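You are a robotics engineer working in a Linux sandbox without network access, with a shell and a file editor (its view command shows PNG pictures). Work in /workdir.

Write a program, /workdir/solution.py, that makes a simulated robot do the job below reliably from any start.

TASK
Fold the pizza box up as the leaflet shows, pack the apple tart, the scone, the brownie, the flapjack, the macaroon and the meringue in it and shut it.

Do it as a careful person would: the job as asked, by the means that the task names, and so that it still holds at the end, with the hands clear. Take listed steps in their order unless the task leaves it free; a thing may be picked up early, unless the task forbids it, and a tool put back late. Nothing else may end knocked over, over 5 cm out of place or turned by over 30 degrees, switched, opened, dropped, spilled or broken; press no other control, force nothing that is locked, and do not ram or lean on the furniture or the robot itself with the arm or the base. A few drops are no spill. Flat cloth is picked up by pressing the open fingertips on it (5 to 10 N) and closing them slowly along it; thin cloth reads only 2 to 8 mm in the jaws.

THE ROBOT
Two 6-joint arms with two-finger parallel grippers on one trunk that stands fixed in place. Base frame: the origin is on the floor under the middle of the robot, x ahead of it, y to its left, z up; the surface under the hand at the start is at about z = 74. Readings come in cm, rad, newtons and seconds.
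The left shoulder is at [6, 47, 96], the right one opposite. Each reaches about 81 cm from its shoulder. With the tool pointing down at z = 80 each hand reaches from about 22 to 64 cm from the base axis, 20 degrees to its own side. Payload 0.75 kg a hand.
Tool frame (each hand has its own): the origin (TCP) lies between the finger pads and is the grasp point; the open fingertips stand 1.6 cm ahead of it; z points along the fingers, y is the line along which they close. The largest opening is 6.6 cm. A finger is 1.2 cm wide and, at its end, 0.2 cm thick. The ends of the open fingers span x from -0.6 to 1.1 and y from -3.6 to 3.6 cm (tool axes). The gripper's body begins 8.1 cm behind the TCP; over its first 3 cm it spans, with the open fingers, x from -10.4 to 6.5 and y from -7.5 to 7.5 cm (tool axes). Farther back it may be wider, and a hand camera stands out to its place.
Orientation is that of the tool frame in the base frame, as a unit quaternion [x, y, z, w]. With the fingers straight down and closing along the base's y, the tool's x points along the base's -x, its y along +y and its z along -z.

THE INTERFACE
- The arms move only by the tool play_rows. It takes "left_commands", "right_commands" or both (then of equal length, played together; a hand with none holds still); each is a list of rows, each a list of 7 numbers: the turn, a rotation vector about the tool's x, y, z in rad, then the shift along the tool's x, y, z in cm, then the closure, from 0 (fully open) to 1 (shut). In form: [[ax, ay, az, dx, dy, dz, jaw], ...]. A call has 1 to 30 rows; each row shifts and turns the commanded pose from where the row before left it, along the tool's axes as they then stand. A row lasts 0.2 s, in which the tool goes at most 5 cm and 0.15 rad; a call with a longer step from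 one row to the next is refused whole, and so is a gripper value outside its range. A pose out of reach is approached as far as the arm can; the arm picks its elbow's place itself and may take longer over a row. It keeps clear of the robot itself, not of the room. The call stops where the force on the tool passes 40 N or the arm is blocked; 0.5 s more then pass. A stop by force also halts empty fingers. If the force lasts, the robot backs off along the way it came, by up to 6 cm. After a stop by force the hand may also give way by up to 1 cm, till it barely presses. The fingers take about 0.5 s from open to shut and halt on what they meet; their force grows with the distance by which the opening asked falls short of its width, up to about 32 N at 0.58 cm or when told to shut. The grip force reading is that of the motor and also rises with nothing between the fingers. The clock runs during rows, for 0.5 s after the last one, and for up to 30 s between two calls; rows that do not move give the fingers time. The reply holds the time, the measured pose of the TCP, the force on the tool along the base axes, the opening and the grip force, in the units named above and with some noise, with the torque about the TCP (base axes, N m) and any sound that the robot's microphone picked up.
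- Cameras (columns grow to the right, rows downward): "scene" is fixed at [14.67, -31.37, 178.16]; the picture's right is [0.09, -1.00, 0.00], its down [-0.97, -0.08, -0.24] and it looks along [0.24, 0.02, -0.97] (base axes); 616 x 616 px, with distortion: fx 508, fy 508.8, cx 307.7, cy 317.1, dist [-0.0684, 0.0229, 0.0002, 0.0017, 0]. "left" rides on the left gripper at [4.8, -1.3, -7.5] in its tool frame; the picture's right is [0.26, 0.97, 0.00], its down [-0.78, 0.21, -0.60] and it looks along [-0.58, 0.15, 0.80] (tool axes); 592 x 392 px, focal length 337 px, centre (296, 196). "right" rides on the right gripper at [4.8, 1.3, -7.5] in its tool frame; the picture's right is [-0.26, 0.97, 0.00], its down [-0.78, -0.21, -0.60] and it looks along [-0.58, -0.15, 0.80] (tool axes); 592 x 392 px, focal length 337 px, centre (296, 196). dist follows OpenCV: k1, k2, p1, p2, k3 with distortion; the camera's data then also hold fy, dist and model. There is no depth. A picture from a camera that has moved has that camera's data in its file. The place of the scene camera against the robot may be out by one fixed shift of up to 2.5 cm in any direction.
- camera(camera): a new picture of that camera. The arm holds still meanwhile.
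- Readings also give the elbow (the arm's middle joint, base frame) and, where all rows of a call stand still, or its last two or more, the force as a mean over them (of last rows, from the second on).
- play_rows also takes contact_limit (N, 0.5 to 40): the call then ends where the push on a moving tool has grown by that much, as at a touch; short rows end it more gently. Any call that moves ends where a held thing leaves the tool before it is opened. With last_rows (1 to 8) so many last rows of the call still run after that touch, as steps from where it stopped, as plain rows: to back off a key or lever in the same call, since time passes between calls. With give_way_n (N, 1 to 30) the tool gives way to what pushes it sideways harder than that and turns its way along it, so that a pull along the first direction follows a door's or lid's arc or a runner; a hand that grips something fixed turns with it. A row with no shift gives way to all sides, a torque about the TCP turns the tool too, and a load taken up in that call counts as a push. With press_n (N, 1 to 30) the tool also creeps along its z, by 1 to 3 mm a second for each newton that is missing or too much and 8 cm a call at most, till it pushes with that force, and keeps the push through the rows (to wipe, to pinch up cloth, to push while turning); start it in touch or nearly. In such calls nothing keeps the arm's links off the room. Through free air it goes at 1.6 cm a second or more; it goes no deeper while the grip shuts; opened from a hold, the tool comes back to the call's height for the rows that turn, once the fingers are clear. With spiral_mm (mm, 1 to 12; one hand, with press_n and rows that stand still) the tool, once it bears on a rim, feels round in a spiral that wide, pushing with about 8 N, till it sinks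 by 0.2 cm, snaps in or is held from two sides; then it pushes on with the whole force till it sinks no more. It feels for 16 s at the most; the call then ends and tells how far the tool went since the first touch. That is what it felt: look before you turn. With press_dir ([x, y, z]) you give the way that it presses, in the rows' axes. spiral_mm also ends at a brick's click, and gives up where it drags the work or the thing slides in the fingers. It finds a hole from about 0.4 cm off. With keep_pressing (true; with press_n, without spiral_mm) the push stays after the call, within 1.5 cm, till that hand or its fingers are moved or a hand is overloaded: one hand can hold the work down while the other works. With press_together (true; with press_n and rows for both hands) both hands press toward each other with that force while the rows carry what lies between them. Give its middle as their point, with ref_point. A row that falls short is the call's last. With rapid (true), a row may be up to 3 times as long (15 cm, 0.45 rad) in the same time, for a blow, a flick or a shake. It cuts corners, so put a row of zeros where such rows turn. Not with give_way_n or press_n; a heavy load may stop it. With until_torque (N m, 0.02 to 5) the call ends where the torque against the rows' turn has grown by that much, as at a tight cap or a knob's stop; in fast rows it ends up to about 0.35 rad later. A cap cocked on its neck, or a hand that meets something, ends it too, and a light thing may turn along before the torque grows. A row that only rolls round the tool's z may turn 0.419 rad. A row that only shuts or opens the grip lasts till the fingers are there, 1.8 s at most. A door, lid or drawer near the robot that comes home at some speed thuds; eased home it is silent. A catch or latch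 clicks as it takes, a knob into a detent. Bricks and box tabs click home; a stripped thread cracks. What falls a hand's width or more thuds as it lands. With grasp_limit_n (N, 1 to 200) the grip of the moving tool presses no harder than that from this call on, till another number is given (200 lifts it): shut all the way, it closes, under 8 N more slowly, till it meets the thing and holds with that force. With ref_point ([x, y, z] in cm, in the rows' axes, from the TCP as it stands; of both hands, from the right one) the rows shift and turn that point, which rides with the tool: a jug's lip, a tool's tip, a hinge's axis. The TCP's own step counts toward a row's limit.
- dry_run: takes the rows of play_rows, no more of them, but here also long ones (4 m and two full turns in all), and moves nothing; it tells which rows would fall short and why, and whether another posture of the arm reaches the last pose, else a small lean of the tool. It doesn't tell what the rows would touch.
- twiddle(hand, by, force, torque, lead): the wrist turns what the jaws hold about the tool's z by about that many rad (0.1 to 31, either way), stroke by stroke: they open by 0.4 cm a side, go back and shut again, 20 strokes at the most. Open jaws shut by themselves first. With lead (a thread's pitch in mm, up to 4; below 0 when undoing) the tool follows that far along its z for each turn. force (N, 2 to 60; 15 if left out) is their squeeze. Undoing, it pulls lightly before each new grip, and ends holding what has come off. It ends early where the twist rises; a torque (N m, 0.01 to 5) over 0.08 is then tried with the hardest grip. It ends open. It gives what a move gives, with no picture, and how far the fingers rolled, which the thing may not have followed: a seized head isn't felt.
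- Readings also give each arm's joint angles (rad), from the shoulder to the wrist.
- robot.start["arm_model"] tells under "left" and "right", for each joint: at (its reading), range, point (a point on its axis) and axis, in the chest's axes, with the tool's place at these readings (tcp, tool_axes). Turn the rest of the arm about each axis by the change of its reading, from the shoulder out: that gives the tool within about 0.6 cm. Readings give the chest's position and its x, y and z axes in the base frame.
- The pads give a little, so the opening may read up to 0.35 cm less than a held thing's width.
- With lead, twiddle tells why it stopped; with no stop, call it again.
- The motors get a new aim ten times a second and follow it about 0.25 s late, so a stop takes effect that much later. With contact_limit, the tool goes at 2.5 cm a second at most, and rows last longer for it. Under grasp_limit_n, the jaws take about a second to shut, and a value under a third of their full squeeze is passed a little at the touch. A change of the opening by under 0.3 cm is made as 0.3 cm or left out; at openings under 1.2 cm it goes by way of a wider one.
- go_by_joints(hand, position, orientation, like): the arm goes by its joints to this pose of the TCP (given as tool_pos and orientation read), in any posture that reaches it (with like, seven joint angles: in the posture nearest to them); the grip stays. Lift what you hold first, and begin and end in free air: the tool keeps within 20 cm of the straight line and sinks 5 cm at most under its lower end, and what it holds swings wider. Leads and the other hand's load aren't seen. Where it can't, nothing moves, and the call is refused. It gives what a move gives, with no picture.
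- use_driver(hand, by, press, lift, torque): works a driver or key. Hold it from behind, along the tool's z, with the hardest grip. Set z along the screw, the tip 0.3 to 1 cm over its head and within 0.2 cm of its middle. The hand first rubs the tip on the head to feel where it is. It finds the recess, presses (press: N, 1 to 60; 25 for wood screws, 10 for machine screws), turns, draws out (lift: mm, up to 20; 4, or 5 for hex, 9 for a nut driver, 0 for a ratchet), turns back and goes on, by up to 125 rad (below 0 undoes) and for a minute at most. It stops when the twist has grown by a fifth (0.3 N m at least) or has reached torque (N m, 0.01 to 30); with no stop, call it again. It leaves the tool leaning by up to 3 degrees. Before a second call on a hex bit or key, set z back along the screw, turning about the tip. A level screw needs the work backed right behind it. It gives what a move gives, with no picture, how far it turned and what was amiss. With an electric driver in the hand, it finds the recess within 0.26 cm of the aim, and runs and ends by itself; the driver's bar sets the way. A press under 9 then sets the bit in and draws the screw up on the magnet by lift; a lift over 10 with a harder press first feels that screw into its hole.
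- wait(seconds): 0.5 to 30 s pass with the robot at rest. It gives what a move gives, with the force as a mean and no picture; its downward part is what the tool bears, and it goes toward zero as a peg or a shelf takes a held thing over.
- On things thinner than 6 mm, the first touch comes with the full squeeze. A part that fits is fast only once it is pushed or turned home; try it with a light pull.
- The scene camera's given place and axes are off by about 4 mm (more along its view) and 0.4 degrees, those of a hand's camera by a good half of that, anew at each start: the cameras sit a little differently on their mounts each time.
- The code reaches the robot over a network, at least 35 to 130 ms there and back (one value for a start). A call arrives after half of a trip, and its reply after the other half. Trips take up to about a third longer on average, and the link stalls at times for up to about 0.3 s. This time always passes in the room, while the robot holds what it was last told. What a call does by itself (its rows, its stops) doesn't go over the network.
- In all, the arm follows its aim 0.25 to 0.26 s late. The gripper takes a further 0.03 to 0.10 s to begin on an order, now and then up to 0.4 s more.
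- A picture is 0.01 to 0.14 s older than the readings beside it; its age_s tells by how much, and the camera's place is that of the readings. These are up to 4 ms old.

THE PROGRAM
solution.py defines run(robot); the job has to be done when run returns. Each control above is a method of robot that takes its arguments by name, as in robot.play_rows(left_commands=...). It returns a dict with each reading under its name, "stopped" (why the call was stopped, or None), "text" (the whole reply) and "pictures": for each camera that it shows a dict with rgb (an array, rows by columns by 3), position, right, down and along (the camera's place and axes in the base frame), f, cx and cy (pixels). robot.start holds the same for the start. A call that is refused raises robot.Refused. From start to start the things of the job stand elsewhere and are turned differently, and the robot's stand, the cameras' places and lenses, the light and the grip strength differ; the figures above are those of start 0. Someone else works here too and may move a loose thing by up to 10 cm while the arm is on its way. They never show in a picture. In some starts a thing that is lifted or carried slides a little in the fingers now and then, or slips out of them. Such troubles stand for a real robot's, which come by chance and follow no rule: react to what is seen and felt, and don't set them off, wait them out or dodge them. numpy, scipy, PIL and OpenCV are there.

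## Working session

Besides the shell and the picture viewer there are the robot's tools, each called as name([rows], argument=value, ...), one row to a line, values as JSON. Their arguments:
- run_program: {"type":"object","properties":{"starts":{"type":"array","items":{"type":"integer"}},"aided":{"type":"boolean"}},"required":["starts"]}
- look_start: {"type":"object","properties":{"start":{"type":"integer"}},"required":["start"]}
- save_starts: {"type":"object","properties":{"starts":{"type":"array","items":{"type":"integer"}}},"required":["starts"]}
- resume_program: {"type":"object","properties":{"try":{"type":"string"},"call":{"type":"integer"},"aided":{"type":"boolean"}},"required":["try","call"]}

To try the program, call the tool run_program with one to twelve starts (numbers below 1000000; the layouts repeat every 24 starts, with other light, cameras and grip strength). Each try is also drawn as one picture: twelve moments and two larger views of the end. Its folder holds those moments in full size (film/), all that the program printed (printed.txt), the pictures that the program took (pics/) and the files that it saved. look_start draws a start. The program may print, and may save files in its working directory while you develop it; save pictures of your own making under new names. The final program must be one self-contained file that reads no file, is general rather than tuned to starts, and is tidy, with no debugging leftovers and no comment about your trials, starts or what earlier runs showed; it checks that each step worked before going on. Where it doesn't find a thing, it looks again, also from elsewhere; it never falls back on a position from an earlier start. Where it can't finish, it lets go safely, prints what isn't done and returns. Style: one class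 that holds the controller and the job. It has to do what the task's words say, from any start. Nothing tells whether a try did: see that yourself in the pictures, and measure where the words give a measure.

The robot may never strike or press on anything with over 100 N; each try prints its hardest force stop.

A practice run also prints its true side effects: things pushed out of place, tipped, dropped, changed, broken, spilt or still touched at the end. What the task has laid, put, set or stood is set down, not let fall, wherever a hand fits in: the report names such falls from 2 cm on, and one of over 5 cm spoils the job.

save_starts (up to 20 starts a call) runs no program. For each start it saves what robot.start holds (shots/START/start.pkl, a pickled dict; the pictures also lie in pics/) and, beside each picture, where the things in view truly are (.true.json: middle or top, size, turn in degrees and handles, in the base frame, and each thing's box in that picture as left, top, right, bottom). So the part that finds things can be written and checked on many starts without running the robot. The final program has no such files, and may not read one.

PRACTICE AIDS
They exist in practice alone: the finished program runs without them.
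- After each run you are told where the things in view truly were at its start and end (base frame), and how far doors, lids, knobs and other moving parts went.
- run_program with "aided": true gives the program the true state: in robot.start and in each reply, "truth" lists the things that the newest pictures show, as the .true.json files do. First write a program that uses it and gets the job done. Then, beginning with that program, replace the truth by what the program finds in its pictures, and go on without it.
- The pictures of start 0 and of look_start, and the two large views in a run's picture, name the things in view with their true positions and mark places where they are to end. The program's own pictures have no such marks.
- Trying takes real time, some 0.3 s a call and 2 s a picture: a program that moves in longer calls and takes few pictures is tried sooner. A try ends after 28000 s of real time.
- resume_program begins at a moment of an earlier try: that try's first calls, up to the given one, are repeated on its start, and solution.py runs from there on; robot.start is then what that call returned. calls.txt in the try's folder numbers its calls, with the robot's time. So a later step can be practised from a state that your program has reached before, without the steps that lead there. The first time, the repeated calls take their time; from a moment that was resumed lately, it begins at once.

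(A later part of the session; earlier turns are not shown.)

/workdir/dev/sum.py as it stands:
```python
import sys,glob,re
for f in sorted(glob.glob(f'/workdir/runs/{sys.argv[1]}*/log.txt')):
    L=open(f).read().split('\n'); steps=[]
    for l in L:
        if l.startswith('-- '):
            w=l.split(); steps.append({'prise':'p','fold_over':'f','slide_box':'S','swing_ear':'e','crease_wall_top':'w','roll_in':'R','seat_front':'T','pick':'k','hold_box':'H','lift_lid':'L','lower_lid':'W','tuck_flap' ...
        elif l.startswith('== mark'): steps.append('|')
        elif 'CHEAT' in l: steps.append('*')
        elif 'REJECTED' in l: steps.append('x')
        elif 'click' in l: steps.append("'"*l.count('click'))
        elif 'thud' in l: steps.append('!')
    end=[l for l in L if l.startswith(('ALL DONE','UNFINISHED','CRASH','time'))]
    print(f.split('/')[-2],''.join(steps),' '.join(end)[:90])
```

run_program(starts=[60,61,62,63,64,65,66,67,68,69,70,71], aided=true)

```text
start 60: the program ran to its end; ended at 1803 s after 1113 calls; force stops 0; side effects: none; picture: runs/093_start60/film.png
truly, at the start (base frame, cm): pizza box middle [39.7, -32.8, 74.1], turned 150.0 degrees; apple tart middle [34.0, 2.1, 74.9], turned -93.0 degrees; pizza box inside top [39.7, -33.0, 74.3], turned 150.0 degrees; scone middle [35.3, -5.8, 75.2], turned -40.0 degrees; brownie middle [43.1, -2.2, 75.0], turned -99.0 degrees; flapjack middle [43.5, -8.8, 74.9], turned -6.0 degrees; macaroon middle [53.0, -1.2, 75.2], turned -125.0 degrees; meringue middle [55.0, -11.3, 75.2], turned -89.0 degrees; pizza box right side middle [29.2, -26.7, 74.1], turned to 0.0 degrees (shut 90.0, open 0.0); pizza box front wall middle [46.1, -21.9, 74.1], turned to -0.0 degrees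 (shut 90.0, open 0.0); pizza box right front ear middle [35.6, -15.7, 74.1], turned to -0.0 degrees (shut 90.0, open 0.0); pizza box wall top middle [47.5, -19.4, 74.1], turned to -0.0 degrees (shut 90.0, open 0.0); pizza box back wall middle [33.4, -43.8, 74.1], turned to -0.0 degrees (shut 90.0, open 0.0); pizza box inner wall middle [48.9, -17.0, 74.1], turned to 0.0 degrees (shut 90.0, open 0.0); pizza box right back ear middle [22.9, -37.6, 74.1], turned to 0.0 degrees (shut 90.0, open 0.0); pizza box left side middle [50.3, -38.9, 74.1], turned to 0.0 degrees (shut 90.0, open 0.0)
truly, at the end (base frame, cm): pizza box middle [41.2, -9.6, 74.1], turned -172.0 degrees; apple tart middle [47.9, -15.8, 75.2], turned -145.0 degrees; pizza box inside top [41.2, -9.8, 74.3], turned -172.0 degrees; scone middle [36.3, -14.9, 75.5], turned -92.0 degrees; brownie middle [35.0, -6.9, 75.3], turned -176.0 degrees; flapjack middle [41.9, -15.2, 75.2], turned -1.0 degrees; macaroon middle [47.3, -7.5, 75.5], turned -173.0 degrees; meringue middle [42.1, -7.4, 75.5], turned -119.0 degrees; pizza box wall top middle [39.8, 0.2, 79.2], turned to 81.3 degrees (shut 90.0, open 0.0); pizza box front wall middle [39.7, 0.5, 76.7], turned to 89.5 degrees (shut 90.0, open 0.0); pizza box inner wall middle [39.8, -0.2, 76.8], turned to 97.8 degrees (shut 90.0, open 0.0); pizza box lid flap middle [39.9, -0.7, 76.4], turned to 85.4 degrees (shut 90.0, open 0.0)
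truly, parts that move: pizza box right side turns from 90 (shut) to 0 (open) degrees: 0 at the start, 0 to 160.6 on the way, 90.6 at the end; pizza box front wall turns from 90 (shut) to 0 (open) degrees: -0 at the start, -0.2 to 91.2 on the way, 89.5 at the end; pizza box right front ear turns from 90 (shut) to 0 (open) degrees: -0 at the start, -77.2 to 155 on the way, 89.6 at the end; pizza box wall top turns from 90 (shut) to 0 (open) degrees: -0 at the start, -0 to 86 on the way, 81.3 at the end; pizza box back wall turns from 90 (shut) to 0 (open) degrees: -0 at the start, -0.6 to 90.5 on the way, 87.6 at the end; pizza box inner wall turns from 90 (shut) to 0 (open) degrees: 0 at the start, 0 to 111.7 on the way, 97.8 at the end; pizza box right back ear turns from 90 (shut) to 0 (open) degrees: 0 at the start, -77.1 to 156.5 on the way, 89.5 at the end; pizza box left side turns from 90 (shut) to 0 (open) degrees: 0 at the start, 0 to 161.8 on the way, 89.9 at the end

start 61: the program ran to its end; ended at 1885 s after 1188 calls; force stops 1, the hardest at 40 N; side effects: none; picture: runs/093_start61/film.png
truly, at the start (base frame, cm): pizza box middle [51.7, -33.1, 74.1], turned 176.0 degrees; apple tart middle [41.9, 6.1, 74.9], turned -114.0 degrees; pizza box inside top [51.7, -33.2, 74.3], turned 176.0 degrees; scone middle [36.2, -5.8, 75.2], turned -76.0 degrees; brownie middle [49.5, 3.6, 75.0], turned -95.0 degrees; flapjack middle [49.2, -6.9, 74.9], turned 12.0 degrees; macaroon middle [60.5, 4.2, 75.2], turned -104.0 degrees; meringue middle [57.9, -2.8, 75.2], turned -108.0 degrees; pizza box right front ear middle [40.4, -19.6, 74.1], turned to -0.0 degrees (shut 90.0, open 0.0); pizza box right side middle [39.6, -32.3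, 74.1], turned to 0.0 degrees (shut 90.0, open 0.0); pizza box front wall middle [52.5, -20.4, 74.1], turned to -0.0 degrees (shut 90.0, open 0.0); pizza box wall top middle [52.7, -17.6, 74.1], turned to -0.0 degrees (shut 90.0, open 0.0); pizza box inner wall middle [52.9, -14.8, 74.1], turned to 0.0 degrees (shut 90.0, open 0.0); pizza box right back ear middle [38.8, -44.9, 74.1], turned to 0.0 degrees (shut 90.0, open 0.0); pizza box back wall middle [50.9, -45.7, 74.1], turned to -0.0 degrees (shut 90.0, open 0.0); pizza box left front ear middle [64.7, -21.1, 74.1], turned to -0.0 degrees (shut 90.0, open 0.0)
truly, at the end (base frame, cm): pizza box middle [39.7, -8.2, 74.1], turned -170.0 degrees; apple tart middle [45.9, -11.5, 75.2], turned -168.0 degrees; pizza box inside top [39.8, -8.3, 74.3], turned -170.0 degrees; scone middle [34.8, -13.7, 75.5], turned -113.0 degrees; brownie middle [33.4, -6.0, 75.3], turned -169.0 degrees; flapjack middle [40.0, -12.7, 75.2], turned 10.0 degrees; macaroon middle [44.6, -3.9, 75.5], turned -148.0 degrees; meringue middle [39.2, -4.8, 75.5], turned -136.0 degrees; pizza box wall top middle [38.1, 1.5, 79.2], turned to 88.6 degrees (shut 90.0, open 0.0); pizza box front wall middle [38.0, 1.9, 76.7], turned to 89.4 degrees (shut 90.0, open 0.0); pizza box inner wall middle [38.1, 1.2, 76.7], turned to 90.6 degrees (shut 90.0, open 0.0)
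truly, parts that move: pizza box right front ear turns from 90 (shut) to 0 (open) degrees: -0 at the start, -78.9 to 147.4 on the way, 89.6 at the end; pizza box right side turns from 90 (shut) to 0 (open) degrees: 0 at the start, 0 to 161.3 on the way, 90.8 at the end; pizza box front wall turns from 90 (shut) to 0 (open) degrees: -0 at the start, -0.1 to 99.2 on the way, 89.4 at the end; pizza box wall top turns from 90 (shut) to 0 (open) degrees: -0 at the start, -0 to 88.8 on the way, 88.6 at the end; pizza box inner wall turns from 90 (shut) to 0 (open) degrees: 0 at the start, 0 to 110.8 on the way, 90.6 at the end; pizza box right back ear turns from 90 (shut) to 0 (open) degrees: 0 at the start, -78.9 to 154 on the way, 89.5 at the end; pizza box back wall turns from 90 (shut) to 0 (open) degrees: -0 at the start, -0.3 to 90.5 on the way, 87.6 at the end; pizza box left front ear turns from 90 (shut) to 0 (open) degrees: -0 at the start, -77.3 to 149.8 on the way, 89.6 at the end

start 62: the program ran to its end; ended at 1239 s after 772 calls; force stops 0; side effects: none; picture: runs/093_start62/film.png
truly, at the start (base frame, cm): pizza box middle [47.8, -35.1, 74.1], turned -164.0 degrees; apple tart middle [41.2, 5.9, 74.9], turned -105.0 degrees; pizza box inside top [47.9, -35.2, 74.3], turned -164.0 degrees; scone middle [36.2, -5.0, 75.2], turned -75.0 degrees; brownie middle [48.0, 4.8, 75.0], turned -71.0 degrees; flapjack middle [56.2, -12.4, 74.9], turned 8.0 degrees; macaroon middle [46.6, -2.7, 75.2], turned -105.0 degrees; meringue middle [56.5, -5.8, 75.2], turned -65.0 degrees; pizza box front wall middle [44.3, -22.9, 74.1], turned to -0.0 degrees (shut 90.0, open 0.0); pizza box right front ear middle [32.6, -26.2, 74.1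], turned to -0.0 degrees (shut 90.0, open 0.0); pizza box wall top middle [43.5, -20.2, 74.1], turned to -0.0 degrees (shut 90.0, open 0.0); pizza box right side middle [36.2, -38.4, 74.1], turned to 0.0 degrees (shut 90.0, open 0.0); pizza box inner wall middle [42.8, -17.5, 74.1], turned to 0.0 degrees (shut 90.0, open 0.0); pizza box left front ear middle [56.0, -19.4, 74.1], turned to -0.0 degrees (shut 90.0, open 0.0); pizza box left side middle [59.5, -31.7, 74.1], turned to 0.0 degrees (shut 90.0, open 0.0); pizza box back wall middle [51.4, -47.2, 74.1], turned to -0.0 degrees (shut 90.0, open 0.0)
truly, at the end (base frame, cm): pizza box middle [40.2, -52.0, 74.2], turned -107.0 degrees; apple tart middle [41.2, 5.9, 74.9], turned -105.0 degrees; pizza box inside top [40.4, -52.1, 74.3], turned -107.0 degrees; scone middle [36.2, -5.0, 75.2], turned -75.0 degrees; brownie middle [48.0, 4.8, 75.0], turned -71.0 degrees; flapjack middle [56.2, -12.4, 74.9], turned 8.0 degrees; macaroon middle [46.6, -2.7, 75.2], turned -105.0 degrees; meringue middle [56.5, -5.8, 75.2], turned -65.0 degrees; pizza box right side middle [37.5, -61.2, 76.7], turned to 91.5 degrees (shut 90.0, open 0.0); pizza box right front ear middle [28.9, -55.6, 76.6], turned to 89.6 degrees (shut 90.0, open 0.0); pizza box wall top middle [30.8, -49.2, 79.2], turned to 79.1 degrees (shut 90.0, open 0.0); pizza box inner wall middle [31.2, -49.3, 76.8], turned to 99.9 degrees (shut 90.0, open 0.0); pizza box front wall middle [30.5, -49.1, 76.7], turned to 89.6 degrees (shut 90.0, open 0.0); pizza box right back ear middle [47.9, -61.4, 76.6], turned to 85.3 degrees (shut 90.0, open 0.0)
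truly, parts that move: pizza box front wall turns from 90 (shut) to 0 (open) degrees: -0 at the start, -1 to 91.2 on the way, 89.6 at the end; pizza box right front ear turns from 90 (shut) to 0 (open) degrees: -0 at the start, -73.4 to 155 on the way, 89.6 at the end; pizza box wall top turns from 90 (shut) to 0 (open) degrees: -0 at the start, -0 to 99.4 on the way, 79.1 at the end; pizza box right side turns from 90 (shut) to 0 (open) degrees: 0 at the start, 0 to 159.1 on the way, 91.5 at the end; pizza box inner wall turns from 90 (shut) to 0 (open) degrees: 0 at the start, 0 to 111.2 on the way, 99.9 at the end; pizza box left front ear turns from 90 (shut) to 0 (open) degrees: -0 at the start, -60.9 to 97.3 on the way, 79.3 at the end; pizza box left side turns from 90 (shut) to 0 (open) degrees: 0 at the start, 0 to 157 on the way, 89.7 at the end; pizza box back wall turns from 90 (shut) to 0 (open) degrees: -0 at the start, -0.3 to 5.4 on the way, -0 at the end
the box could not be slid into reach

start 63: the program ran to its end; ended at 2169 s after 1360 calls; force stops 0; side effects: none; picture: runs/093_start63/film.png
truly, at the start (base frame, cm): pizza box middle [41.3, -33.7, 74.1], turned 156.0 degrees; apple tart middle [36.2, 3.8, 74.9], turned -81.0 degrees; pizza box inside top [41.3, -33.9, 74.3], turned 156.0 degrees; scone middle [34.1, -7.5, 75.2], turned -71.0 degrees; brownie middle [43.7, 1.0, 75.0], turned -82.0 degrees; flapjack middle [43.8, -8.4, 74.9], turned -7.0 degrees; macaroon middle [60.4, -5.2, 75.2], turned -116.0 degrees; meringue middle [51.4, -3.0, 75.2], turned -95.0 degrees; pizza box right side middle [30.2, -28.8, 74.1], turned to 0.0 degrees (shut 90.0, open 0.0); pizza box right front ear middle [35.5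, -17.1, 74.1], turned to -0.0 degrees (shut 90.0, open 0.0); pizza box front wall middle [46.5, -22.2, 74.1], turned to -0.0 degrees (shut 90.0, open 0.0); pizza box wall top middle [47.7, -19.6, 74.1], turned to -0.0 degrees (shut 90.0, open 0.0); pizza box right back ear middle [25.1, -40.3, 74.1], turned to 0.0 degrees (shut 90.0, open 0.0); pizza box inner wall middle [48.8, -17.0, 74.1], turned to 0.0 degrees (shut 90.0, open 0.0); pizza box back wall middle [36.1, -45.3, 74.1], turned to -0.0 degrees (shut 90.0, open 0.0); pizza box left side middle [52.4, -38.7, 74.1], turned to 0.0 degrees (shut 90.0, open 0.0)
truly, at the end (base frame, cm): pizza box middle [40.9, -10.1, 74.1], turned -173.0 degrees; apple tart middle [47.1, -15.9, 75.2], turned -142.0 degrees; pizza box inside top [40.9, -10.3, 74.3], turned -173.0 degrees; scone middle [35.3, -15.2, 75.5], turned -123.0 degrees; brownie middle [35.2, -7.4, 75.3], turned -87.0 degrees; flapjack middle [41.4, -15.4, 75.2], turned 1.0 degrees; macaroon middle [47.1, -7.5, 75.5], turned -164.0 degrees; meringue middle [41.6, -7.6, 75.5], turned -140.0 degrees; pizza box wall top middle [39.7, -0.3, 79.2], turned to 80.3 degrees (shut 90.0, open 0.0); pizza box front wall middle [39.7, 0.0, 76.7], turned to 89.5 degrees (shut 90.0, open 0.0); pizza box inner wall middle [39.7, -0.7, 76.8], turned to 98.8 degrees (shut 90.0, open 0.0); pizza box lid flap middle [39.8, -1.2, 76.4], turned to 85.4 degrees (shut 90.0, open 0.0)
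truly, parts that move: pizza box right side turns from 90 (shut) to 0 (open) degrees: 0 at the start, 0 to 161.2 on the way, 90.1 at the end; pizza box right front ear turns from 90 (shut) to 0 (open) degrees: -0 at the start, -78.9 to 154.5 on the way, 89.6 at the end; pizza box front wall turns from 90 (shut) to 0 (open) degrees: -0 at the start, -0.2 to 91.3 on the way, 89.5 at the end; pizza box wall top turns from 90 (shut) to 0 (open) degrees: -0 at the start, -0 to 80.5 on the way, 80.3 at the end; pizza box right back ear turns from 90 (shut) to 0 (open) degrees: 0 at the start, -78.9 to 155.2 on the way, 89.5 at the end; pizza box inner wall turns from 90 (shut) to 0 (open) degrees: 0 at the start, -0.1 to 119.3 on the way, 98.8 at the end; pizza box back wall turns from 90 (shut) to 0 (open) degrees: -0 at the start, -0.2 to 90.5 on the way, 87.6 at the end; pizza box left side turns from 90 (shut) to 0 (open) degrees: 0 at the start, 0 to 161.6 on the way, 90.5 at the end

start 64: the program ran to its end; ended at 1991 s after 1300 calls; force stops 0; side effects: none; picture: runs/093_start64/film.png
truly, at the start (base frame, cm): pizza box middle [51.8, -34.3, 74.1], turned 176.0 degrees; apple tart middle [33.5, -2.8, 74.9], turned -94.0 degrees; pizza box inside top [51.8, -34.4, 74.3], turned 176.0 degrees; scone middle [39.8, -0.9, 75.2], turned -86.0 degrees; brownie middle [48.9, 5.7, 75.0], turned -76.0 degrees; flapjack middle [48.2, -2.0, 74.9], turned -3.0 degrees; macaroon middle [59.1, 7.7, 75.2], turned -111.0 degrees; meringue middle [54.9, -8.5, 75.2], turned -60.0 degrees; pizza box right front ear middle [40.7, -20.6, 74.1], turned to -0.0 degrees (shut 90.0, open 0.0); pizza box front wall middle [52.8, -21.6, 74.1], turned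 to -0.0 degrees (shut 90.0, open 0.0); pizza box right side middle [39.7, -33.4, 74.1], turned to 0.0 degrees (shut 90.0, open 0.0); pizza box wall top middle [53.0, -18.8, 74.1], turned to -0.0 degrees (shut 90.0, open 0.0); pizza box inner wall middle [53.2, -16.0, 74.1], turned to 0.0 degrees (shut 90.0, open 0.0); pizza box left front ear middle [64.9, -22.5, 74.1], turned to -0.0 degrees (shut 90.0, open 0.0); pizza box right back ear middle [38.8, -45.9, 74.1], turned to 0.0 degrees (shut 90.0, open 0.0); pizza box left side middle [64.0, -35.2, 74.1], turned to 0.0 degrees (shut 90.0, open 0.0)
truly, at the end (base frame, cm): pizza box middle [40.3, -9.1, 74.1], turned -171.0 degrees; apple tart middle [35.6, -14.3, 75.2], turned -145.0 degrees; pizza box inside top [40.3, -9.3, 74.3], turned -171.0 degrees; scone middle [34.3, -6.3, 75.5], turned -140.0 degrees; brownie middle [39.9, -5.6, 75.3], turned -82.0 degrees; flapjack middle [40.8, -13.4, 75.2], turned -82.0 degrees; macaroon middle [45.2, -4.8, 75.5], turned 173.0 degrees; meringue middle [46.6, -12.6, 75.5], turned -95.0 degrees; pizza box wall top middle [38.8, 0.6, 79.2], turned to 79.3 degrees (shut 90.0, open 0.0); pizza box front wall middle [38.8, 1.0, 76.7], turned to 89.5 degrees (shut 90.0, open 0.0); pizza box inner wall middle [38.9, 0.3, 76.8], turned to 99.8 degrees (shut 90.0, open 0.0); pizza box lid flap middle [38.9, -0.2, 76.4], turned to 85.5 degrees (shut 90.0, open 0.0)
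truly, parts that move: pizza box right front ear turns from 90 (shut) to 0 (open) degrees: -0 at the start, -69.2 to 96.6 on the way, 89.6 at the end; pizza box front wall turns from 90 (shut) to 0 (open) degrees: -0 at the start, -0.2 to 90.9 on the way, 89.5 at the end; pizza box right side turns from 90 (shut) to 0 (open) degrees: 0 at the start, 0 to 159.8 on the way, 90.7 at the end; pizza box wall top turns from 90 (shut) to 0 (open) degrees: -0 at the start, -0 to 92.8 on the way, 79.3 at the end; pizza box inner wall turns from 90 (shut) to 0 (open) degrees: 0 at the start, -0.1 to 111.1 on the way, 99.8 at the end; pizza box left front ear turns from 90 (shut) to 0 (open) degrees: -0 at the start, -74.9 to 95.8 on the way, 87.3 at the end; pizza box right back ear turns from 90 (shut) to 0 (open) degrees: 0 at the start, -69.5 to 154.7 on the way, 89.5 at the end; pizza box left side turns from 90 (shut) to 0 (open) degrees: 0 at the start, 0 to 161.5 on the way, 90.1 at the end

start 65: the program ran to its end; ended at 1984 s after 1339 calls; force stops 3, the hardest at 40 N; side effects: none; picture: runs/093_start65/film.png
truly, at the start (base frame, cm): pizza box middle [53.4, -38.0, 74.1], turned 153.0 degrees; apple tart middle [48.9, -4.5, 74.9], turned -99.0 degrees; pizza box inside top [53.3, -38.2, 74.3], turned 153.0 degrees; scone middle [35.4, -3.7, 75.2], turned -71.0 degrees; brownie middle [48.5, 3.8, 75.0], turned -88.0 degrees; flapjack middle [45.9, -12.0, 74.9], turned -27.0 degrees; macaroon middle [55.6, 6.7, 75.2], turned -109.0 degrees; meringue middle [56.9, -7.2, 75.2], turned -123.0 degrees; pizza box right side middle [42.6, -32.5, 74.1], turned to 0.0 degrees (shut 90.0, open 0.0); pizza box right back ear middle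 [36.9, -43.8, 74.1], turned to 0.0 degrees (shut 90.0, open 0.0); pizza box right front ear middle [48.3, -21.1, 74.1], turned to -0.0 degrees (shut 90.0, open 0.0); pizza box back wall middle [47.7, -49.3, 74.1], turned to -0.0 degrees (shut 90.0, open 0.0); pizza box front wall middle [59.1, -26.7, 74.1], turned to -0.0 degrees (shut 90.0, open 0.0); pizza box wall top middle [60.4, -24.2, 74.1], turned to -0.0 degrees (shut 90.0, open 0.0); pizza box right lid wing middle [32.0, -55.4, 74.1], turned to 0.0 degrees (shut 90.0, open 0.0); pizza box inner wall middle [61.7, -21.7, 74.1], turned to 0.0 degrees (shut 90.0, open 0.0)
truly, at the end (base frame, cm): pizza box middle [40.6, -10.3, 74.1], turned -172.0 degrees; apple tart middle [47.3, -15.7, 75.2], turned -142.0 degrees; pizza box inside top [40.7, -10.5, 74.3], turned -172.0 degrees; scone middle [35.3, -15.1, 75.5], turned -122.0 degrees; brownie middle [40.4, -7.1, 75.3], turned -89.0 degrees; flapjack middle [41.0, -15.1, 75.2], turned 4.0 degrees; macaroon middle [46.8, -7.2, 75.5], turned 180.0 degrees; meringue middle [34.7, -6.8, 75.5], turned -162.0 degrees; pizza box wall top middle [39.3, -0.5, 79.2], turned to 81.0 degrees (shut 90.0, open 0.0); pizza box front wall middle [39.2, -0.2, 76.7], turned to 89.5 degrees (shut 90.0, open 0.0); pizza box inner wall middle [39.3, -0.9, 76.8], turned to 98.1 degrees (shut 90.0, open 0.0); pizza box lid flap middle [39.4, -1.4, 76.4], turned to 85.4 degrees (shut 90.0, open 0.0)
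truly, parts that move: pizza box right side turns from 90 (shut) to 0 (open) degrees: 0 at the start, 0 to 153.7 on the way, 89.9 at the end; pizza box right back ear turns from 90 (shut) to 0 (open) degrees: 0 at the start, -48.9 to 152.6 on the way, 89.4 at the end; pizza box right front ear turns from 90 (shut) to 0 (open) degrees: -0 at the start, -48.5 to 144.2 on the way, 89.6 at the end; pizza box back wall turns from 90 (shut) to 0 (open) degrees: -0 at the start, -0.4 to 90.5 on the way, 87.6 at the end; pizza box front wall turns from 90 (shut) to 0 (open) degrees: -0 at the start, -0.2 to 101.2 on the way, 89.5 at the end; pizza box wall top turns from 90 (shut) to 0 (open) degrees: -0 at the start, -0 to 81.3 on the way, 81 at the end; pizza box right lid wing turns from 90 (shut) to 0 (open) degrees: 0 at the start, 0 to 163.1 on the way, 92.7 at the end; pizza box inner wall turns from 90 (shut) to 0 (open) degrees: 0 at the start, -0.1 to 122.9 on the way, 98.1 at the end

start 66: the program ran to its end; ended at 1693 s after 1096 calls; force stops 0; side effects: none; picture: runs/093_start66/film.png
truly, at the start (base frame, cm): pizza box middle [47.1, -32.3, 74.1], turned 158.0 degrees; apple tart middle [35.7, 1.9, 74.9], turned -90.0 degrees; pizza box inside top [47.0, -32.4, 74.3], turned 158.0 degrees; scone middle [36.4, -8.1, 75.2], turned -35.0 degrees; brownie middle [44.5, 1.7, 75.0], turned -88.0 degrees; flapjack middle [44.1, -4.6, 74.9], turned 10.0 degrees; macaroon middle [51.9, -1.0, 75.2], turned -98.0 degrees; meringue middle [51.3, -8.8, 75.2], turned -90.0 degrees; pizza box back wall middle [42.4, -44.1, 74.1], turned to -0.0 degrees (shut 90.0, open 0.0); pizza box left side middle [58.4, -36.8, 74.1], turned to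 0.0 degrees (shut 90.0, open 0.0); pizza box right side middle [35.8, -27.8, 74.1], turned to 0.0 degrees (shut 90.0, open 0.0); pizza box left back ear middle [53.7, -48.5, 74.1], turned to 0.0 degrees (shut 90.0, open 0.0); pizza box right back ear middle [31.1, -39.5, 74.1], turned to 0.0 degrees (shut 90.0, open 0.0); pizza box front wall middle [51.7, -20.5, 74.1], turned to -0.0 degrees (shut 90.0, open 0.0); pizza box wall top middle [52.8, -17.8, 74.1], turned to -0.0 degrees (shut 90.0, open 0.0); pizza box left front ear middle [63.1, -24.9, 74.1], turned to -0.0 degrees (shut 90.0, open 0.0)
truly, at the end (base frame, cm): pizza box middle [41.1, -9.4, 74.1], turned -171.0 degrees; apple tart middle [47.6, -13.4, 75.2], turned -142.0 degrees; pizza box inside top [41.2, -9.6, 74.3], turned -171.0 degrees; scone middle [36.3, -14.8, 75.5], turned -92.0 degrees; brownie middle [40.7, -6.1, 75.3], turned -172.0 degrees; flapjack middle [41.6, -14.0, 75.2], turned 7.0 degrees; macaroon middle [46.3, -5.5, 75.5], turned -140.0 degrees; meringue middle [35.2, -6.9, 75.5], turned -126.0 degrees; pizza box wall top middle [39.7, 0.3, 79.2], turned to 80.9 degrees (shut 90.0, open 0.0); pizza box front wall middle [39.6, 0.7, 76.7], turned to 89.5 degrees (shut 90.0, open 0.0); pizza box inner wall middle [39.7, 0.0, 76.8], turned to 98.2 degrees (shut 90.0, open 0.0); pizza box lid flap middle [39.8, -0.5, 76.4], turned to 85.4 degrees (shut 90.0, open 0.0)
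truly, parts that move: pizza box back wall turns from 90 (shut) to 0 (open) degrees: -0 at the start, -0.4 to 90.5 on the way, 87.6 at the end; pizza box left side turns from 90 (shut) to 0 (open) degrees: 0 at the start, 0 to 161.9 on the way, 91.2 at the end; pizza box right side turns from 90 (shut) to 0 (open) degrees: 0 at the start, 0 to 158.8 on the way, 90 at the end; pizza box left back ear turns from 90 (shut) to 0 (open) degrees: 0 at the start, -76.6 to 155.6 on the way, 89.5 at the end; pizza box right back ear turns from 90 (shut) to 0 (open) degrees: 0 at the start, -71.6 to 153.1 on the way, 89.5 at the end; pizza box front wall turns from 90 (shut) to 0 (open) degrees: -0 at the start, -0.1 to 90.5 on the way, 89.5 at the end; pizza box wall top turns from 90 (shut) to 0 (open) degrees: -0 at the start, -0 to 86.8 on the way, 80.9 at the end; pizza box left front ear turns from 90 (shut) to 0 (open) degrees: -0 at the start, -76.2 to 153 on the way, 85.9 at the end

start 67: the program ran to its end; ended at 2067 s after 1318 calls; force stops 1, the hardest at 40 N; side effects: none; picture: runs/093_start67/film.png
truly, at the start (base frame, cm): pizza box middle [47.5, -33.2, 74.1], turned 167.0 degrees; apple tart middle [36.9, 6.9, 74.9], turned -96.0 degrees; pizza box inside top [47.5, -33.4, 74.3], turned 167.0 degrees; scone middle [36.8, -2.9, 75.2], turned -49.0 degrees; brownie middle [45.1, 3.5, 75.0], turned -99.0 degrees; flapjack middle [44.7, -2.3, 74.9], turned 5.0 degrees; macaroon middle [52.5, 2.6, 75.2], turned -68.0 degrees; meringue middle [55.8, -6.5, 75.2], turned -72.0 degrees; pizza box right side middle [35.6, -30.6, 74.1], turned to 0.0 degrees (shut 90.0, open 0.0); pizza box right back ear middle [32.9, -42.9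, 74.1], turned to 0.0 degrees (shut 90.0, open 0.0); pizza box right front ear middle [38.4, -18.2, 74.1], turned to -0.0 degrees (shut 90.0, open 0.0); pizza box back wall middle [44.7, -45.6, 74.1], turned to -0.0 degrees (shut 90.0, open 0.0); pizza box front wall middle [50.2, -20.9, 74.1], turned to -0.0 degrees (shut 90.0, open 0.0); pizza box wall top middle [50.9, -18.1, 74.1], turned to -0.0 degrees (shut 90.0, open 0.0); pizza box inner wall middle [51.5, -15.4, 74.1], turned to 0.0 degrees (shut 90.0, open 0.0); pizza box right lid wing middle [31.1, -55.4, 74.1], turned to 0.0 degrees (shut 90.0, open 0.0)
truly, at the end (base frame, cm): pizza box middle [39.4, -6.5, 74.1], turned -168.0 degrees; apple tart middle [46.3, -12.0, 75.2], turned -154.0 degrees; pizza box inside top [39.4, -6.7, 74.3], turned -168.0 degrees; scone middle [34.7, -11.6, 75.5], turned -99.0 degrees; brownie middle [33.2, -3.7, 75.3], turned -169.0 degrees; flapjack middle [40.0, -10.9, 75.2], turned 8.0 degrees; macaroon middle [44.7, -3.6, 75.5], turned -143.0 degrees; meringue middle [39.4, -3.2, 75.5], turned -117.0 degrees; pizza box wall top middle [37.4, 3.1, 79.2], turned to 79.0 degrees (shut 90.0, open 0.0); pizza box front wall middle [37.3, 3.4, 76.7], turned to 89.5 degrees (shut 90.0, open 0.0); pizza box inner wall middle [37.5, 2.8, 76.8], turned to 100.0 degrees (shut 90.0, open 0.0); pizza box lid flap middle [37.6, 2.3, 76.4], turned to 85.4 degrees (shut 90.0, open 0.0)
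truly, parts that move: pizza box right side turns from 90 (shut) to 0 (open) degrees: 0 at the start, 0 to 161.9 on the way, 90.7 at the end; pizza box right back ear turns from 90 (shut) to 0 (open) degrees: 0 at the start, -78.9 to 154.1 on the way, 89.5 at the end; pizza box right front ear turns from 90 (shut) to 0 (open) degrees: -0 at the start, -78.9 to 154.1 on the way, 89.6 at the end; pizza box back wall turns from 90 (shut) to 0 (open) degrees: -0 at the start, -0.3 to 90.5 on the way, 87.6 at the end; pizza box front wall turns from 90 (shut) to 0 (open) degrees: -0 at the start, -1.5 to 90.9 on the way, 89.5 at the end; pizza box wall top turns from 90 (shut) to 0 (open) degrees: -0 at the start, -0 to 86.5 on the way, 79 at the end; pizza box inner wall turns from 90 (shut) to 0 (open) degrees: 0 at the start, -0.1 to 112.1 on the way, 100 at the end; pizza box right lid wing turns from 90 (shut) to 0 (open) degrees: 0 at the start, 0 to 165.9 on the way, 92.6 at the end
the lid does not stay shut

start 68: the program ran to its end; ended at 1773 s after 1107 calls; force stops 1, the hardest at 42 N; side effects: none; picture: runs/093_start68/film.png
truly, at the start (base frame, cm): pizza box middle [38.4, -37.0, 74.1], turned 162.0 degrees; apple tart middle [33.0, 0.5, 74.9], turned -103.0 degrees; pizza box inside top [38.4, -37.2, 74.3], turned 162.0 degrees; scone middle [36.3, -8.6, 75.2], turned -77.0 degrees; brownie middle [43.4, 0.5, 75.0], turned -65.0 degrees; flapjack middle [44.2, -7.3, 74.9], turned -24.0 degrees; macaroon middle [54.7, 1.6, 75.2], turned -70.0 degrees; meringue middle [55.1, -9.8, 75.2], turned -77.0 degrees; pizza box front wall middle [42.4, -25.0, 74.1], turned to -0.0 degrees (shut 90.0, open 0.0); pizza box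 right side middle [26.9, -33.2, 74.1], turned to 0.0 degrees (shut 90.0, open 0.0); pizza box wall top middle [43.3, -22.3, 74.1], turned to -0.0 degrees (shut 90.0, open 0.0); pizza box right front ear middle [30.9, -21.1, 74.1], turned to -0.0 degrees (shut 90.0, open 0.0); pizza box left side middle [50.0, -40.9, 74.1], turned to 0.0 degrees (shut 90.0, open 0.0); pizza box inner wall middle [44.2, -19.7, 74.1], turned to 0.0 degrees (shut 90.0, open 0.0); pizza box back wall middle [34.4, -49.1, 74.1], turned to -0.0 degrees (shut 90.0, open 0.0); pizza box left front ear middle [54.0, -28.8, 74.1], turned to -0.0 degrees (shut 90.0, open 0.0)
truly, at the end (base frame, cm): pizza box middle [37.3, 4.7, 74.1], turned -171.0 degrees; apple tart middle [38.7, 0.3, 75.2], turned -157.0 degrees; pizza box inside top [37.4, 4.5, 74.3], turned -171.0 degrees; scone middle [32.2, -0.6, 75.5], turned -114.0 degrees; brownie middle [36.8, 8.0, 75.3], turned -82.0 degrees; flapjack middle [43.5, 1.0, 75.2], turned 8.0 degrees; macaroon middle [42.2, 8.6, 75.5], turned -137.0 degrees; meringue middle [32.0, 7.1, 75.5], turned -99.0 degrees; pizza box wall top middle [35.9, 14.4, 79.2], turned to 79.3 degrees (shut 90.0, open 0.0); pizza box front wall middle [35.8, 14.8, 76.7], turned to 89.6 degrees (shut 90.0, open 0.0); pizza box inner wall middle [35.9, 14.1, 76.8], turned to 99.8 degrees (shut 90.0, open 0.0); pizza box lid flap middle [38.2, -0.7, 97.1], turned to 60.1 degrees (shut 90.0, open 0.0); pizza box right side middle [27.8, 3.3, 76.7], turned to 91.2 degrees (shut 90.0, open 0.0); pizza box left side middle [46.8, 6.1, 76.7], turned to 91.1 degrees (shut 90.0, open 0.0); pizza box right lid wing middle [29.6, -4.9, 87.1], turned to 92.7 degrees (shut 90.0,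 open 0.0); pizza box left lid wing middle [47.6, -2.2, 87.1], turned to 91.6 degrees (shut 90.0, open 0.0)
truly, parts that move: pizza box front wall turns from 90 (shut) to 0 (open) degrees: -0 at the start, -2.1 to 91.4 on the way, 89.6 at the end; pizza box right side turns from 90 (shut) to 0 (open) degrees: 0 at the start, 0 to 158.9 on the way, 91.2 at the end; pizza box wall top turns from 90 (shut) to 0 (open) degrees: -0 at the start, -0 to 95.2 on the way, 79.3 at the end; pizza box right front ear turns from 90 (shut) to 0 (open) degrees: -0 at the start, -71.8 to 155.3 on the way, 89.6 at the end; pizza box left side turns from 90 (shut) to 0 (open) degrees: 0 at the start, 0 to 161.4 on the way, 91.1 at the end; pizza box inner wall turns from 90 (shut) to 0 (open) degrees: 0 at the start, -0.1 to 110.1 on the way, 99.8 at the end; pizza box back wall turns from 90 (shut) to 0 (open) degrees: -0 at the start, -0.1 to 90.5 on the way, 53.2 at the end; pizza box left front ear turns from 90 (shut) to 0 (open) degrees: -0 at the start, -74.4 to 153.5 on the way, 89.6 at the end
a place is out of the arm's reach

start 69: the program ran to its end; ended at 1541 s after 1081 calls; force stops 3, the hardest at 48 N; side effects: none; picture: runs/093_start69/film.png
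truly, at the start (base frame, cm): pizza box middle [51.6, -34.2, 74.1], turned -176.0 degrees; apple tart middle [39.5, 8.8, 74.9], turned -104.0 degrees; pizza box inside top [51.6, -34.3, 74.3], turned -176.0 degrees; scone middle [37.5, -5.3, 75.2], turned -58.0 degrees; brownie middle [48.5, 5.8, 75.0], turned -65.0 degrees; flapjack middle [49.4, -6.0, 74.9], turned 5.0 degrees; macaroon middle [59.3, 2.0, 75.2], turned -88.0 degrees; meringue middle [56.2, -7.2, 75.2], turned -90.0 degrees; pizza box right side middle [39.4, -35.0, 74.1], turned to 0.0 degrees (shut 90.0, open 0.0); pizza box right front ear middle [38.6, -22.3, 74.1], turned to -0.0 degrees (shut 90.0, open 0.0); pizza box right back ear middle [40.4, -47.6, 74.1], turned to 0.0 degrees (shut 90.0, open 0.0); pizza box front wall middle [50.7, -21.5, 74.1], turned to -0.0 degrees (shut 90.0, open 0.0); pizza box back wall middle [52.5, -46.8, 74.1], turned to -0.0 degrees (shut 90.0, open 0.0); pizza box wall top middle [50.5, -18.7, 74.1], turned to -0.0 degrees (shut 90.0, open 0.0); pizza box inner wall middle [50.3, -15.9, 74.1], turned to 0.0 degrees (shut 90.0, open 0.0); pizza box left side middle [63.7, -33.3, 74.1], turned to 0.0 degrees (shut 90.0, open 0.0)
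truly, at the end (base frame, cm): pizza box middle [40.7, -50.9, 74.2], turned -179.0 degrees; apple tart middle [39.5, 8.8, 74.9], turned -104.0 degrees; pizza box inside top [40.7, -51.1, 74.3], turned -179.0 degrees; scone middle [37.5, -5.3, 75.2], turned -58.0 degrees; brownie middle [48.5, 5.8, 75.0], turned -65.0 degrees; flapjack middle [49.4, -6.0, 74.9], turned 5.0 degrees; macaroon middle [59.3, 2.0, 75.2], turned -88.0 degrees; meringue middle [56.2, -7.2, 75.2], turned -90.0 degrees; pizza box right lid wing middle [30.1, -76.3, 74.2], turned to 0.2 degrees (shut 90.0, open 0.0); pizza box right back ear middle [31.5, -63.8, 76.7], turned to 4.3 degrees (shut 90.0, open 0.0); pizza box lid middle [41.3, -75.8, 74.1], turned to 0.1 degrees (shut 90.0, open 0.0); pizza box lid flap middle [41.5, -87.5, 74.2], turned to 0.0 degrees (shut 90.0, open 0.0); pizza box back wall middle [41.0, -63.6, 74.2], turned to -0.1 degrees (shut 90.0, open 0.0); pizza box right side middle [31.0, -51.1, 76.7], turned to 88.7 degrees (shut 90.0, open 0.0); pizza box left back ear middle [51.6, -63.2, 76.6], turned to -19.3 degrees (shut 90.0, open 0.0); pizza box left lid wing middle [52.5, -75.9, 74.2], turned to 0.5 degrees (shut 90.0, open 0.0)
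truly, parts that move: pizza box right side turns from 90 (shut) to 0 (open) degrees: 0 at the start, 0 to 157.5 on the way, 88.7 at the end; pizza box right front ear turns from 90 (shut) to 0 (open) degrees: -0 at the start, -68.2 to 98.7 on the way, 86 at the end; pizza box right back ear turns from 90 (shut) to 0 (open) degrees: 0 at the start, -68.2 to 36.3 on the way, 4.3 at the end; pizza box front wall turns from 90 (shut) to 0 (open) degrees: -0 at the start, -0.3 to 91.5 on the way, 49 at the end; pizza box back wall turns from 90 (shut) to 0 (open) degrees: -0 at the start, -0.8 to 0.1 on the way, -0.1 at the end; pizza box wall top turns from 90 (shut) to 0 (open) degrees: -0 at the start, -0 to 87.4 on the way, 49.5 at the end; pizza box inner wall turns from 90 (shut) to 0 (open) degrees: 0 at the start, -0.1 to 90.7 on the way, 51.1 at the end; pizza box left side turns from 90 (shut) to 0 (open) degrees: 0 at the start, 0 to 152.3 on the way, 88.9 at the end
the front wall is not locked

start 70: the program ran to its end; ended at 1851 s after 1181 calls; force stops 0; side effects: none; picture: runs/093_start70/film.png
truly, at the start (base frame, cm): pizza box middle [42.5, -31.8, 74.1], turned 163.0 degrees; apple tart middle [40.3, 5.2, 74.9], turned -60.0 degrees; pizza box inside top [42.4, -32.0, 74.3], turned 163.0 degrees; scone middle [37.2, -6.4, 75.2], turned -32.0 degrees; brownie middle [47.5, 8.1, 75.0], turned -94.0 degrees; flapjack middle [49.7, -3.9, 74.9], turned -16.0 degrees; macaroon middle [59.3, 3.3, 75.2], turned -105.0 degrees; meringue middle [60.7, -3.7, 75.2], turned -101.0 degrees; pizza box right side middle [30.9, -28.2, 74.1], turned to 0.0 degrees (shut 90.0, open 0.0); pizza box right front ear middle [34.7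, -16.0, 74.1], turned to -0.0 degrees (shut 90.0, open 0.0); pizza box front wall middle [46.3, -19.7, 74.1], turned to -0.0 degrees (shut 90.0, open 0.0); pizza box wall top middle [47.1, -17.0, 74.1], turned to -0.0 degrees (shut 90.0, open 0.0); pizza box inner wall middle [48.0, -14.4, 74.1], turned to 0.0 degrees (shut 90.0, open 0.0); pizza box right back ear middle [27.1, -40.2, 74.1], turned to 0.0 degrees (shut 90.0, open 0.0); pizza box back wall middle [38.7, -43.9, 74.1], turned to -0.0 degrees (shut 90.0, open 0.0); pizza box left side middle [54.1, -35.5, 74.1], turned to 0.0 degrees (shut 90.0, open 0.0)
truly, at the end (base frame, cm): pizza box middle [38.9, -8.6, 74.1], turned -171.0 degrees; apple tart middle [39.3, -13.1, 75.2], turned -111.0 degrees; pizza box inside top [38.9, -8.8, 74.3], turned -171.0 degrees; scone middle [33.9, -13.9, 75.5], turned -67.0 degrees; brownie middle [32.4, -6.1, 75.3], turned -170.0 degrees; flapjack middle [44.8, -12.0, 75.2], turned -171.0 degrees; macaroon middle [43.8, -4.3, 75.5], turned -155.0 degrees; meringue middle [38.3, -5.3, 75.5], turned -135.0 degrees; pizza box wall top middle [37.3, 1.1, 79.2], turned to 79.2 degrees (shut 90.0, open 0.0); pizza box front wall middle [37.3, 1.4, 76.7], turned to 89.5 degrees (shut 90.0, open 0.0); pizza box inner wall middle [37.4, 0.7, 76.8], turned to 99.8 degrees (shut 90.0, open 0.0); pizza box lid flap middle [37.5, 0.3, 76.4], turned to 85.4 degrees (shut 90.0, open 0.0)
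truly, parts that move: pizza box right side turns from 90 (shut) to 0 (open) degrees: 0 at the start, 0 to 161.5 on the way, 91 at the end; pizza box right front ear turns from 90 (shut) to 0 (open) degrees: -0 at the start, -78.9 to 155.4 on the way, 89.6 at the end; pizza box front wall turns from 90 (shut) to 0 (open) degrees: -0 at the start, -1.2 to 91.1 on the way, 89.5 at the end; pizza box wall top turns from 90 (shut) to 0 (open) degrees: -0 at the start, -0 to 91.3 on the way, 79.2 at the end; pizza box inner wall turns from 90 (shut) to 0 (open) degrees: 0 at the start, 0 to 111 on the way, 99.8 at the end; pizza box right back ear turns from 90 (shut) to 0 (open) degrees: 0 at the start, -78.9 to 154.7 on the way, 89.5 at the end; pizza box back wall turns from 90 (shut) to 0 (open) degrees: -0 at the start, -0.5 to 90.5 on the way, 87.6 at the end; pizza box left side turns from 90 (shut) to 0 (open) degrees: 0 at the start, 0 to 161 on the way, 90.2 at the end

start 71: the program ran to its end; ended at 2004 s after 1274 calls; force stops 1, the hardest at 40 N; side effects: none; picture: runs/093_start71/film.png
truly, at the start (base frame, cm): pizza box middle [41.7, -35.1, 74.1], turned 152.0 degrees; apple tart middle [42.0, 11.0, 74.9], turned -66.0 degrees; pizza box inside top [41.7, -35.2, 74.3], turned 152.0 degrees; scone middle [32.5, -9.0, 75.2], turned -44.0 degrees; brownie middle [43.1, 2.2, 75.0], turned -71.0 degrees; flapjack middle [43.7, -5.0, 74.9], turned -27.0 degrees; macaroon middle [61.8, -6.1, 75.2], turned -124.0 degrees; meringue middle [52.9, -10.7, 75.2], turned -114.0 degrees; pizza box right side middle [31.0, -29.4, 74.1], turned to 0.0 degrees (shut 90.0, open 0.0); pizza box front wall middle [47.6, -23.9, 74.1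], turned to -0.0 degrees (shut 90.0, open 0.0); pizza box wall top middle [48.9, -21.3, 74.1], turned to -0.0 degrees (shut 90.0, open 0.0); pizza box right front ear middle [36.9, -18.2, 74.1], turned to -0.0 degrees (shut 90.0, open 0.0); pizza box inner wall middle [50.2, -18.9, 74.1], turned to 0.0 degrees (shut 90.0, open 0.0); pizza box left side middle [52.5, -40.7, 74.1], turned to 0.0 degrees (shut 90.0, open 0.0); pizza box back wall middle [35.9, -46.3, 74.1], turned to -0.0 degrees (shut 90.0, open 0.0); pizza box right back ear middle [25.1, -40.6, 74.1], turned to 0.0 degrees (shut 90.0, open 0.0)
truly, at the end (base frame, cm): pizza box middle [38.9, 10.1, 74.1], turned -176.0 degrees; apple tart middle [44.5, 13.1, 75.2], turned -137.0 degrees; pizza box inside top [38.9, 9.9, 74.3], turned -176.0 degrees; scone middle [33.3, 4.4, 75.5], turned -99.0 degrees; brownie middle [38.8, 12.7, 75.3], turned -87.0 degrees; flapjack middle [39.5, 4.7, 75.2], turned 3.0 degrees; macaroon middle [44.8, 7.6, 75.5], turned -148.0 degrees; meringue middle [33.3, 12.4, 75.5], turned -155.0 degrees; pizza box wall top middle [38.2, 19.9, 79.2], turned to 84.3 degrees (shut 90.0, open 0.0); pizza box front wall middle [38.2, 20.2, 76.7], turned to 89.4 degrees (shut 90.0, open 0.0); pizza box inner wall middle [38.3, 19.5, 76.8], turned to 94.8 degrees (shut 90.0, open 0.0); pizza box right side middle [29.3, 9.4, 76.7], turned to 89.8 degrees (shut 90.0, open 0.0); pizza box left side middle [48.6, 10.7, 76.7], turned to 88.9 degrees (shut 90.0, open 0.0); pizza box lid flap middle [39.8, -3.0, 97.9], turned to 49.8 degrees (shut 90.0, open 0.0); pizza box right lid wing middle [30.7, -2.9, 87.3], turned to 95.3 degrees (shut 90.0, open 0.0); pizza box left lid wing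 middle [48.8, -1.7, 87.3], turned to 93.1 degrees (shut 90.0, open 0.0)
truly, parts that move: pizza box right side turns from 90 (shut) to 0 (open) degrees: 0 at the start, 0 to 160.2 on the way, 89.8 at the end; pizza box front wall turns from 90 (shut) to 0 (open) degrees: -0 at the start, -1.5 to 90.6 on the way, 89.4 at the end; pizza box wall top turns from 90 (shut) to 0 (open) degrees: -0 at the start, -0 to 85.3 on the way, 84.3 at the end; pizza box right front ear turns from 90 (shut) to 0 (open) degrees: -0 at the start, -75.8 to 153.6 on the way, 89.6 at the end; pizza box inner wall turns from 90 (shut) to 0 (open) degrees: 0 at the start, 0 to 114.6 on the way, 94.8 at the end; pizza box left side turns from 90 (shut) to 0 (open) degrees: 0 at the start, 0 to 161.9 on the way, 88.9 at the end; pizza box back wall turns from 90 (shut) to 0 (open) degrees: -0 at the start, -0.5 to 90.5 on the way, 38.5 at the end; pizza box right back ear turns from 90 (shut) to 0 (open) degrees: 0 at the start, -75.8 to 154.5 on the way, 85.8 at the end
a place is out of the arm's reach
```

```bash
cd /workdir; python3 dev/sum.py 093
```

```text
093_start60 |ppfff*Sppf*f|ee|ppwfpp|fR''|exeSe|ppffppffppf|kkkkkkk|SHLWUP| ALL DONE time 1802.7
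093_start61 |ppff**fSpp*pff|ee|pppwfp***px*|fx*R''|ee|ppfpppfppf|kkkkkkkkkkk|S*HLWUP*| ALL DONE time 1884.8
093_start62 |ppppfffS*pppfff|ee|ppwwwfp***p*|f*R''|S*eexx*exSSSSS UNFINISHED the box could not be slid into reach time 1239.1
093_start63 |ppfff*Sppff*|ee|pppwfpfpp|S*fRfRS*fRfRS*fR''|ee|ppffppffppf|kkkkkkkk|SHLWUP*| ALL DONE time 2169.2
093_start64 |ppff**fSppfff*|ee|pppwfpp*|f*RS*f*RfR''|S**ee|ppf*fppffppf|kkkkkkkkkkk|SHLWUP*| ALL DONE time 1991.1
093_start65 |pppff*f*S**ppppfff|ee|pppwf*pf*px*px**px***|SfR''|ee|pppf*fppff**ppf|kkkkkkkkk|SHLWUP*| ALL DONE time 1984.2
093_start66 |ppff*S*ppfff|ee|ppwfp*p|fR''|S*ee|ppffppfppf|kkkkkkkk|SxHLWUPx*| ALL DONE time 1692.6
093_start67 |pppff**fS*ppfff|ee|pppwfpp|fR''|S*ee|ppffppffppf|kkkkkkkkkkk|SHLWUP*WUP*WUP*WUP**P**P** UNFINISHED the lid does not stay shut time 2066.7
093_start68 |ppfffSppff*|ee|ppwfp**p|fR''|ee|ppffppff*ppf|kkkkkkkk|SHLWUPx**W UNFINISHED a place is out of the arm's reach time 1773.2
093_start69 |ppfffSppff|ee|pppwfp*pp*|fRS*fRfRS*fRfRS**fRfRS*fRfRS*fR UNFINISHED the front wall is not locked time 1541.4
093_start70 |ppff*fSppff|ee|pppwfpp|fR''|S**ee*e|ppffppf*p*p*f|kkkkkkkkkkkk|SHLWUP*| ALL DONE time 1851.2
093_start71 |ppfffSppff*|ee|pppwpfpp|S*fR''|ee|pppffppffppf|kkkkkkkkkkk|S*HLWUPxxx**WUPx**W UNFINISHED a place is out of the arm's reach time 2004.2
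```

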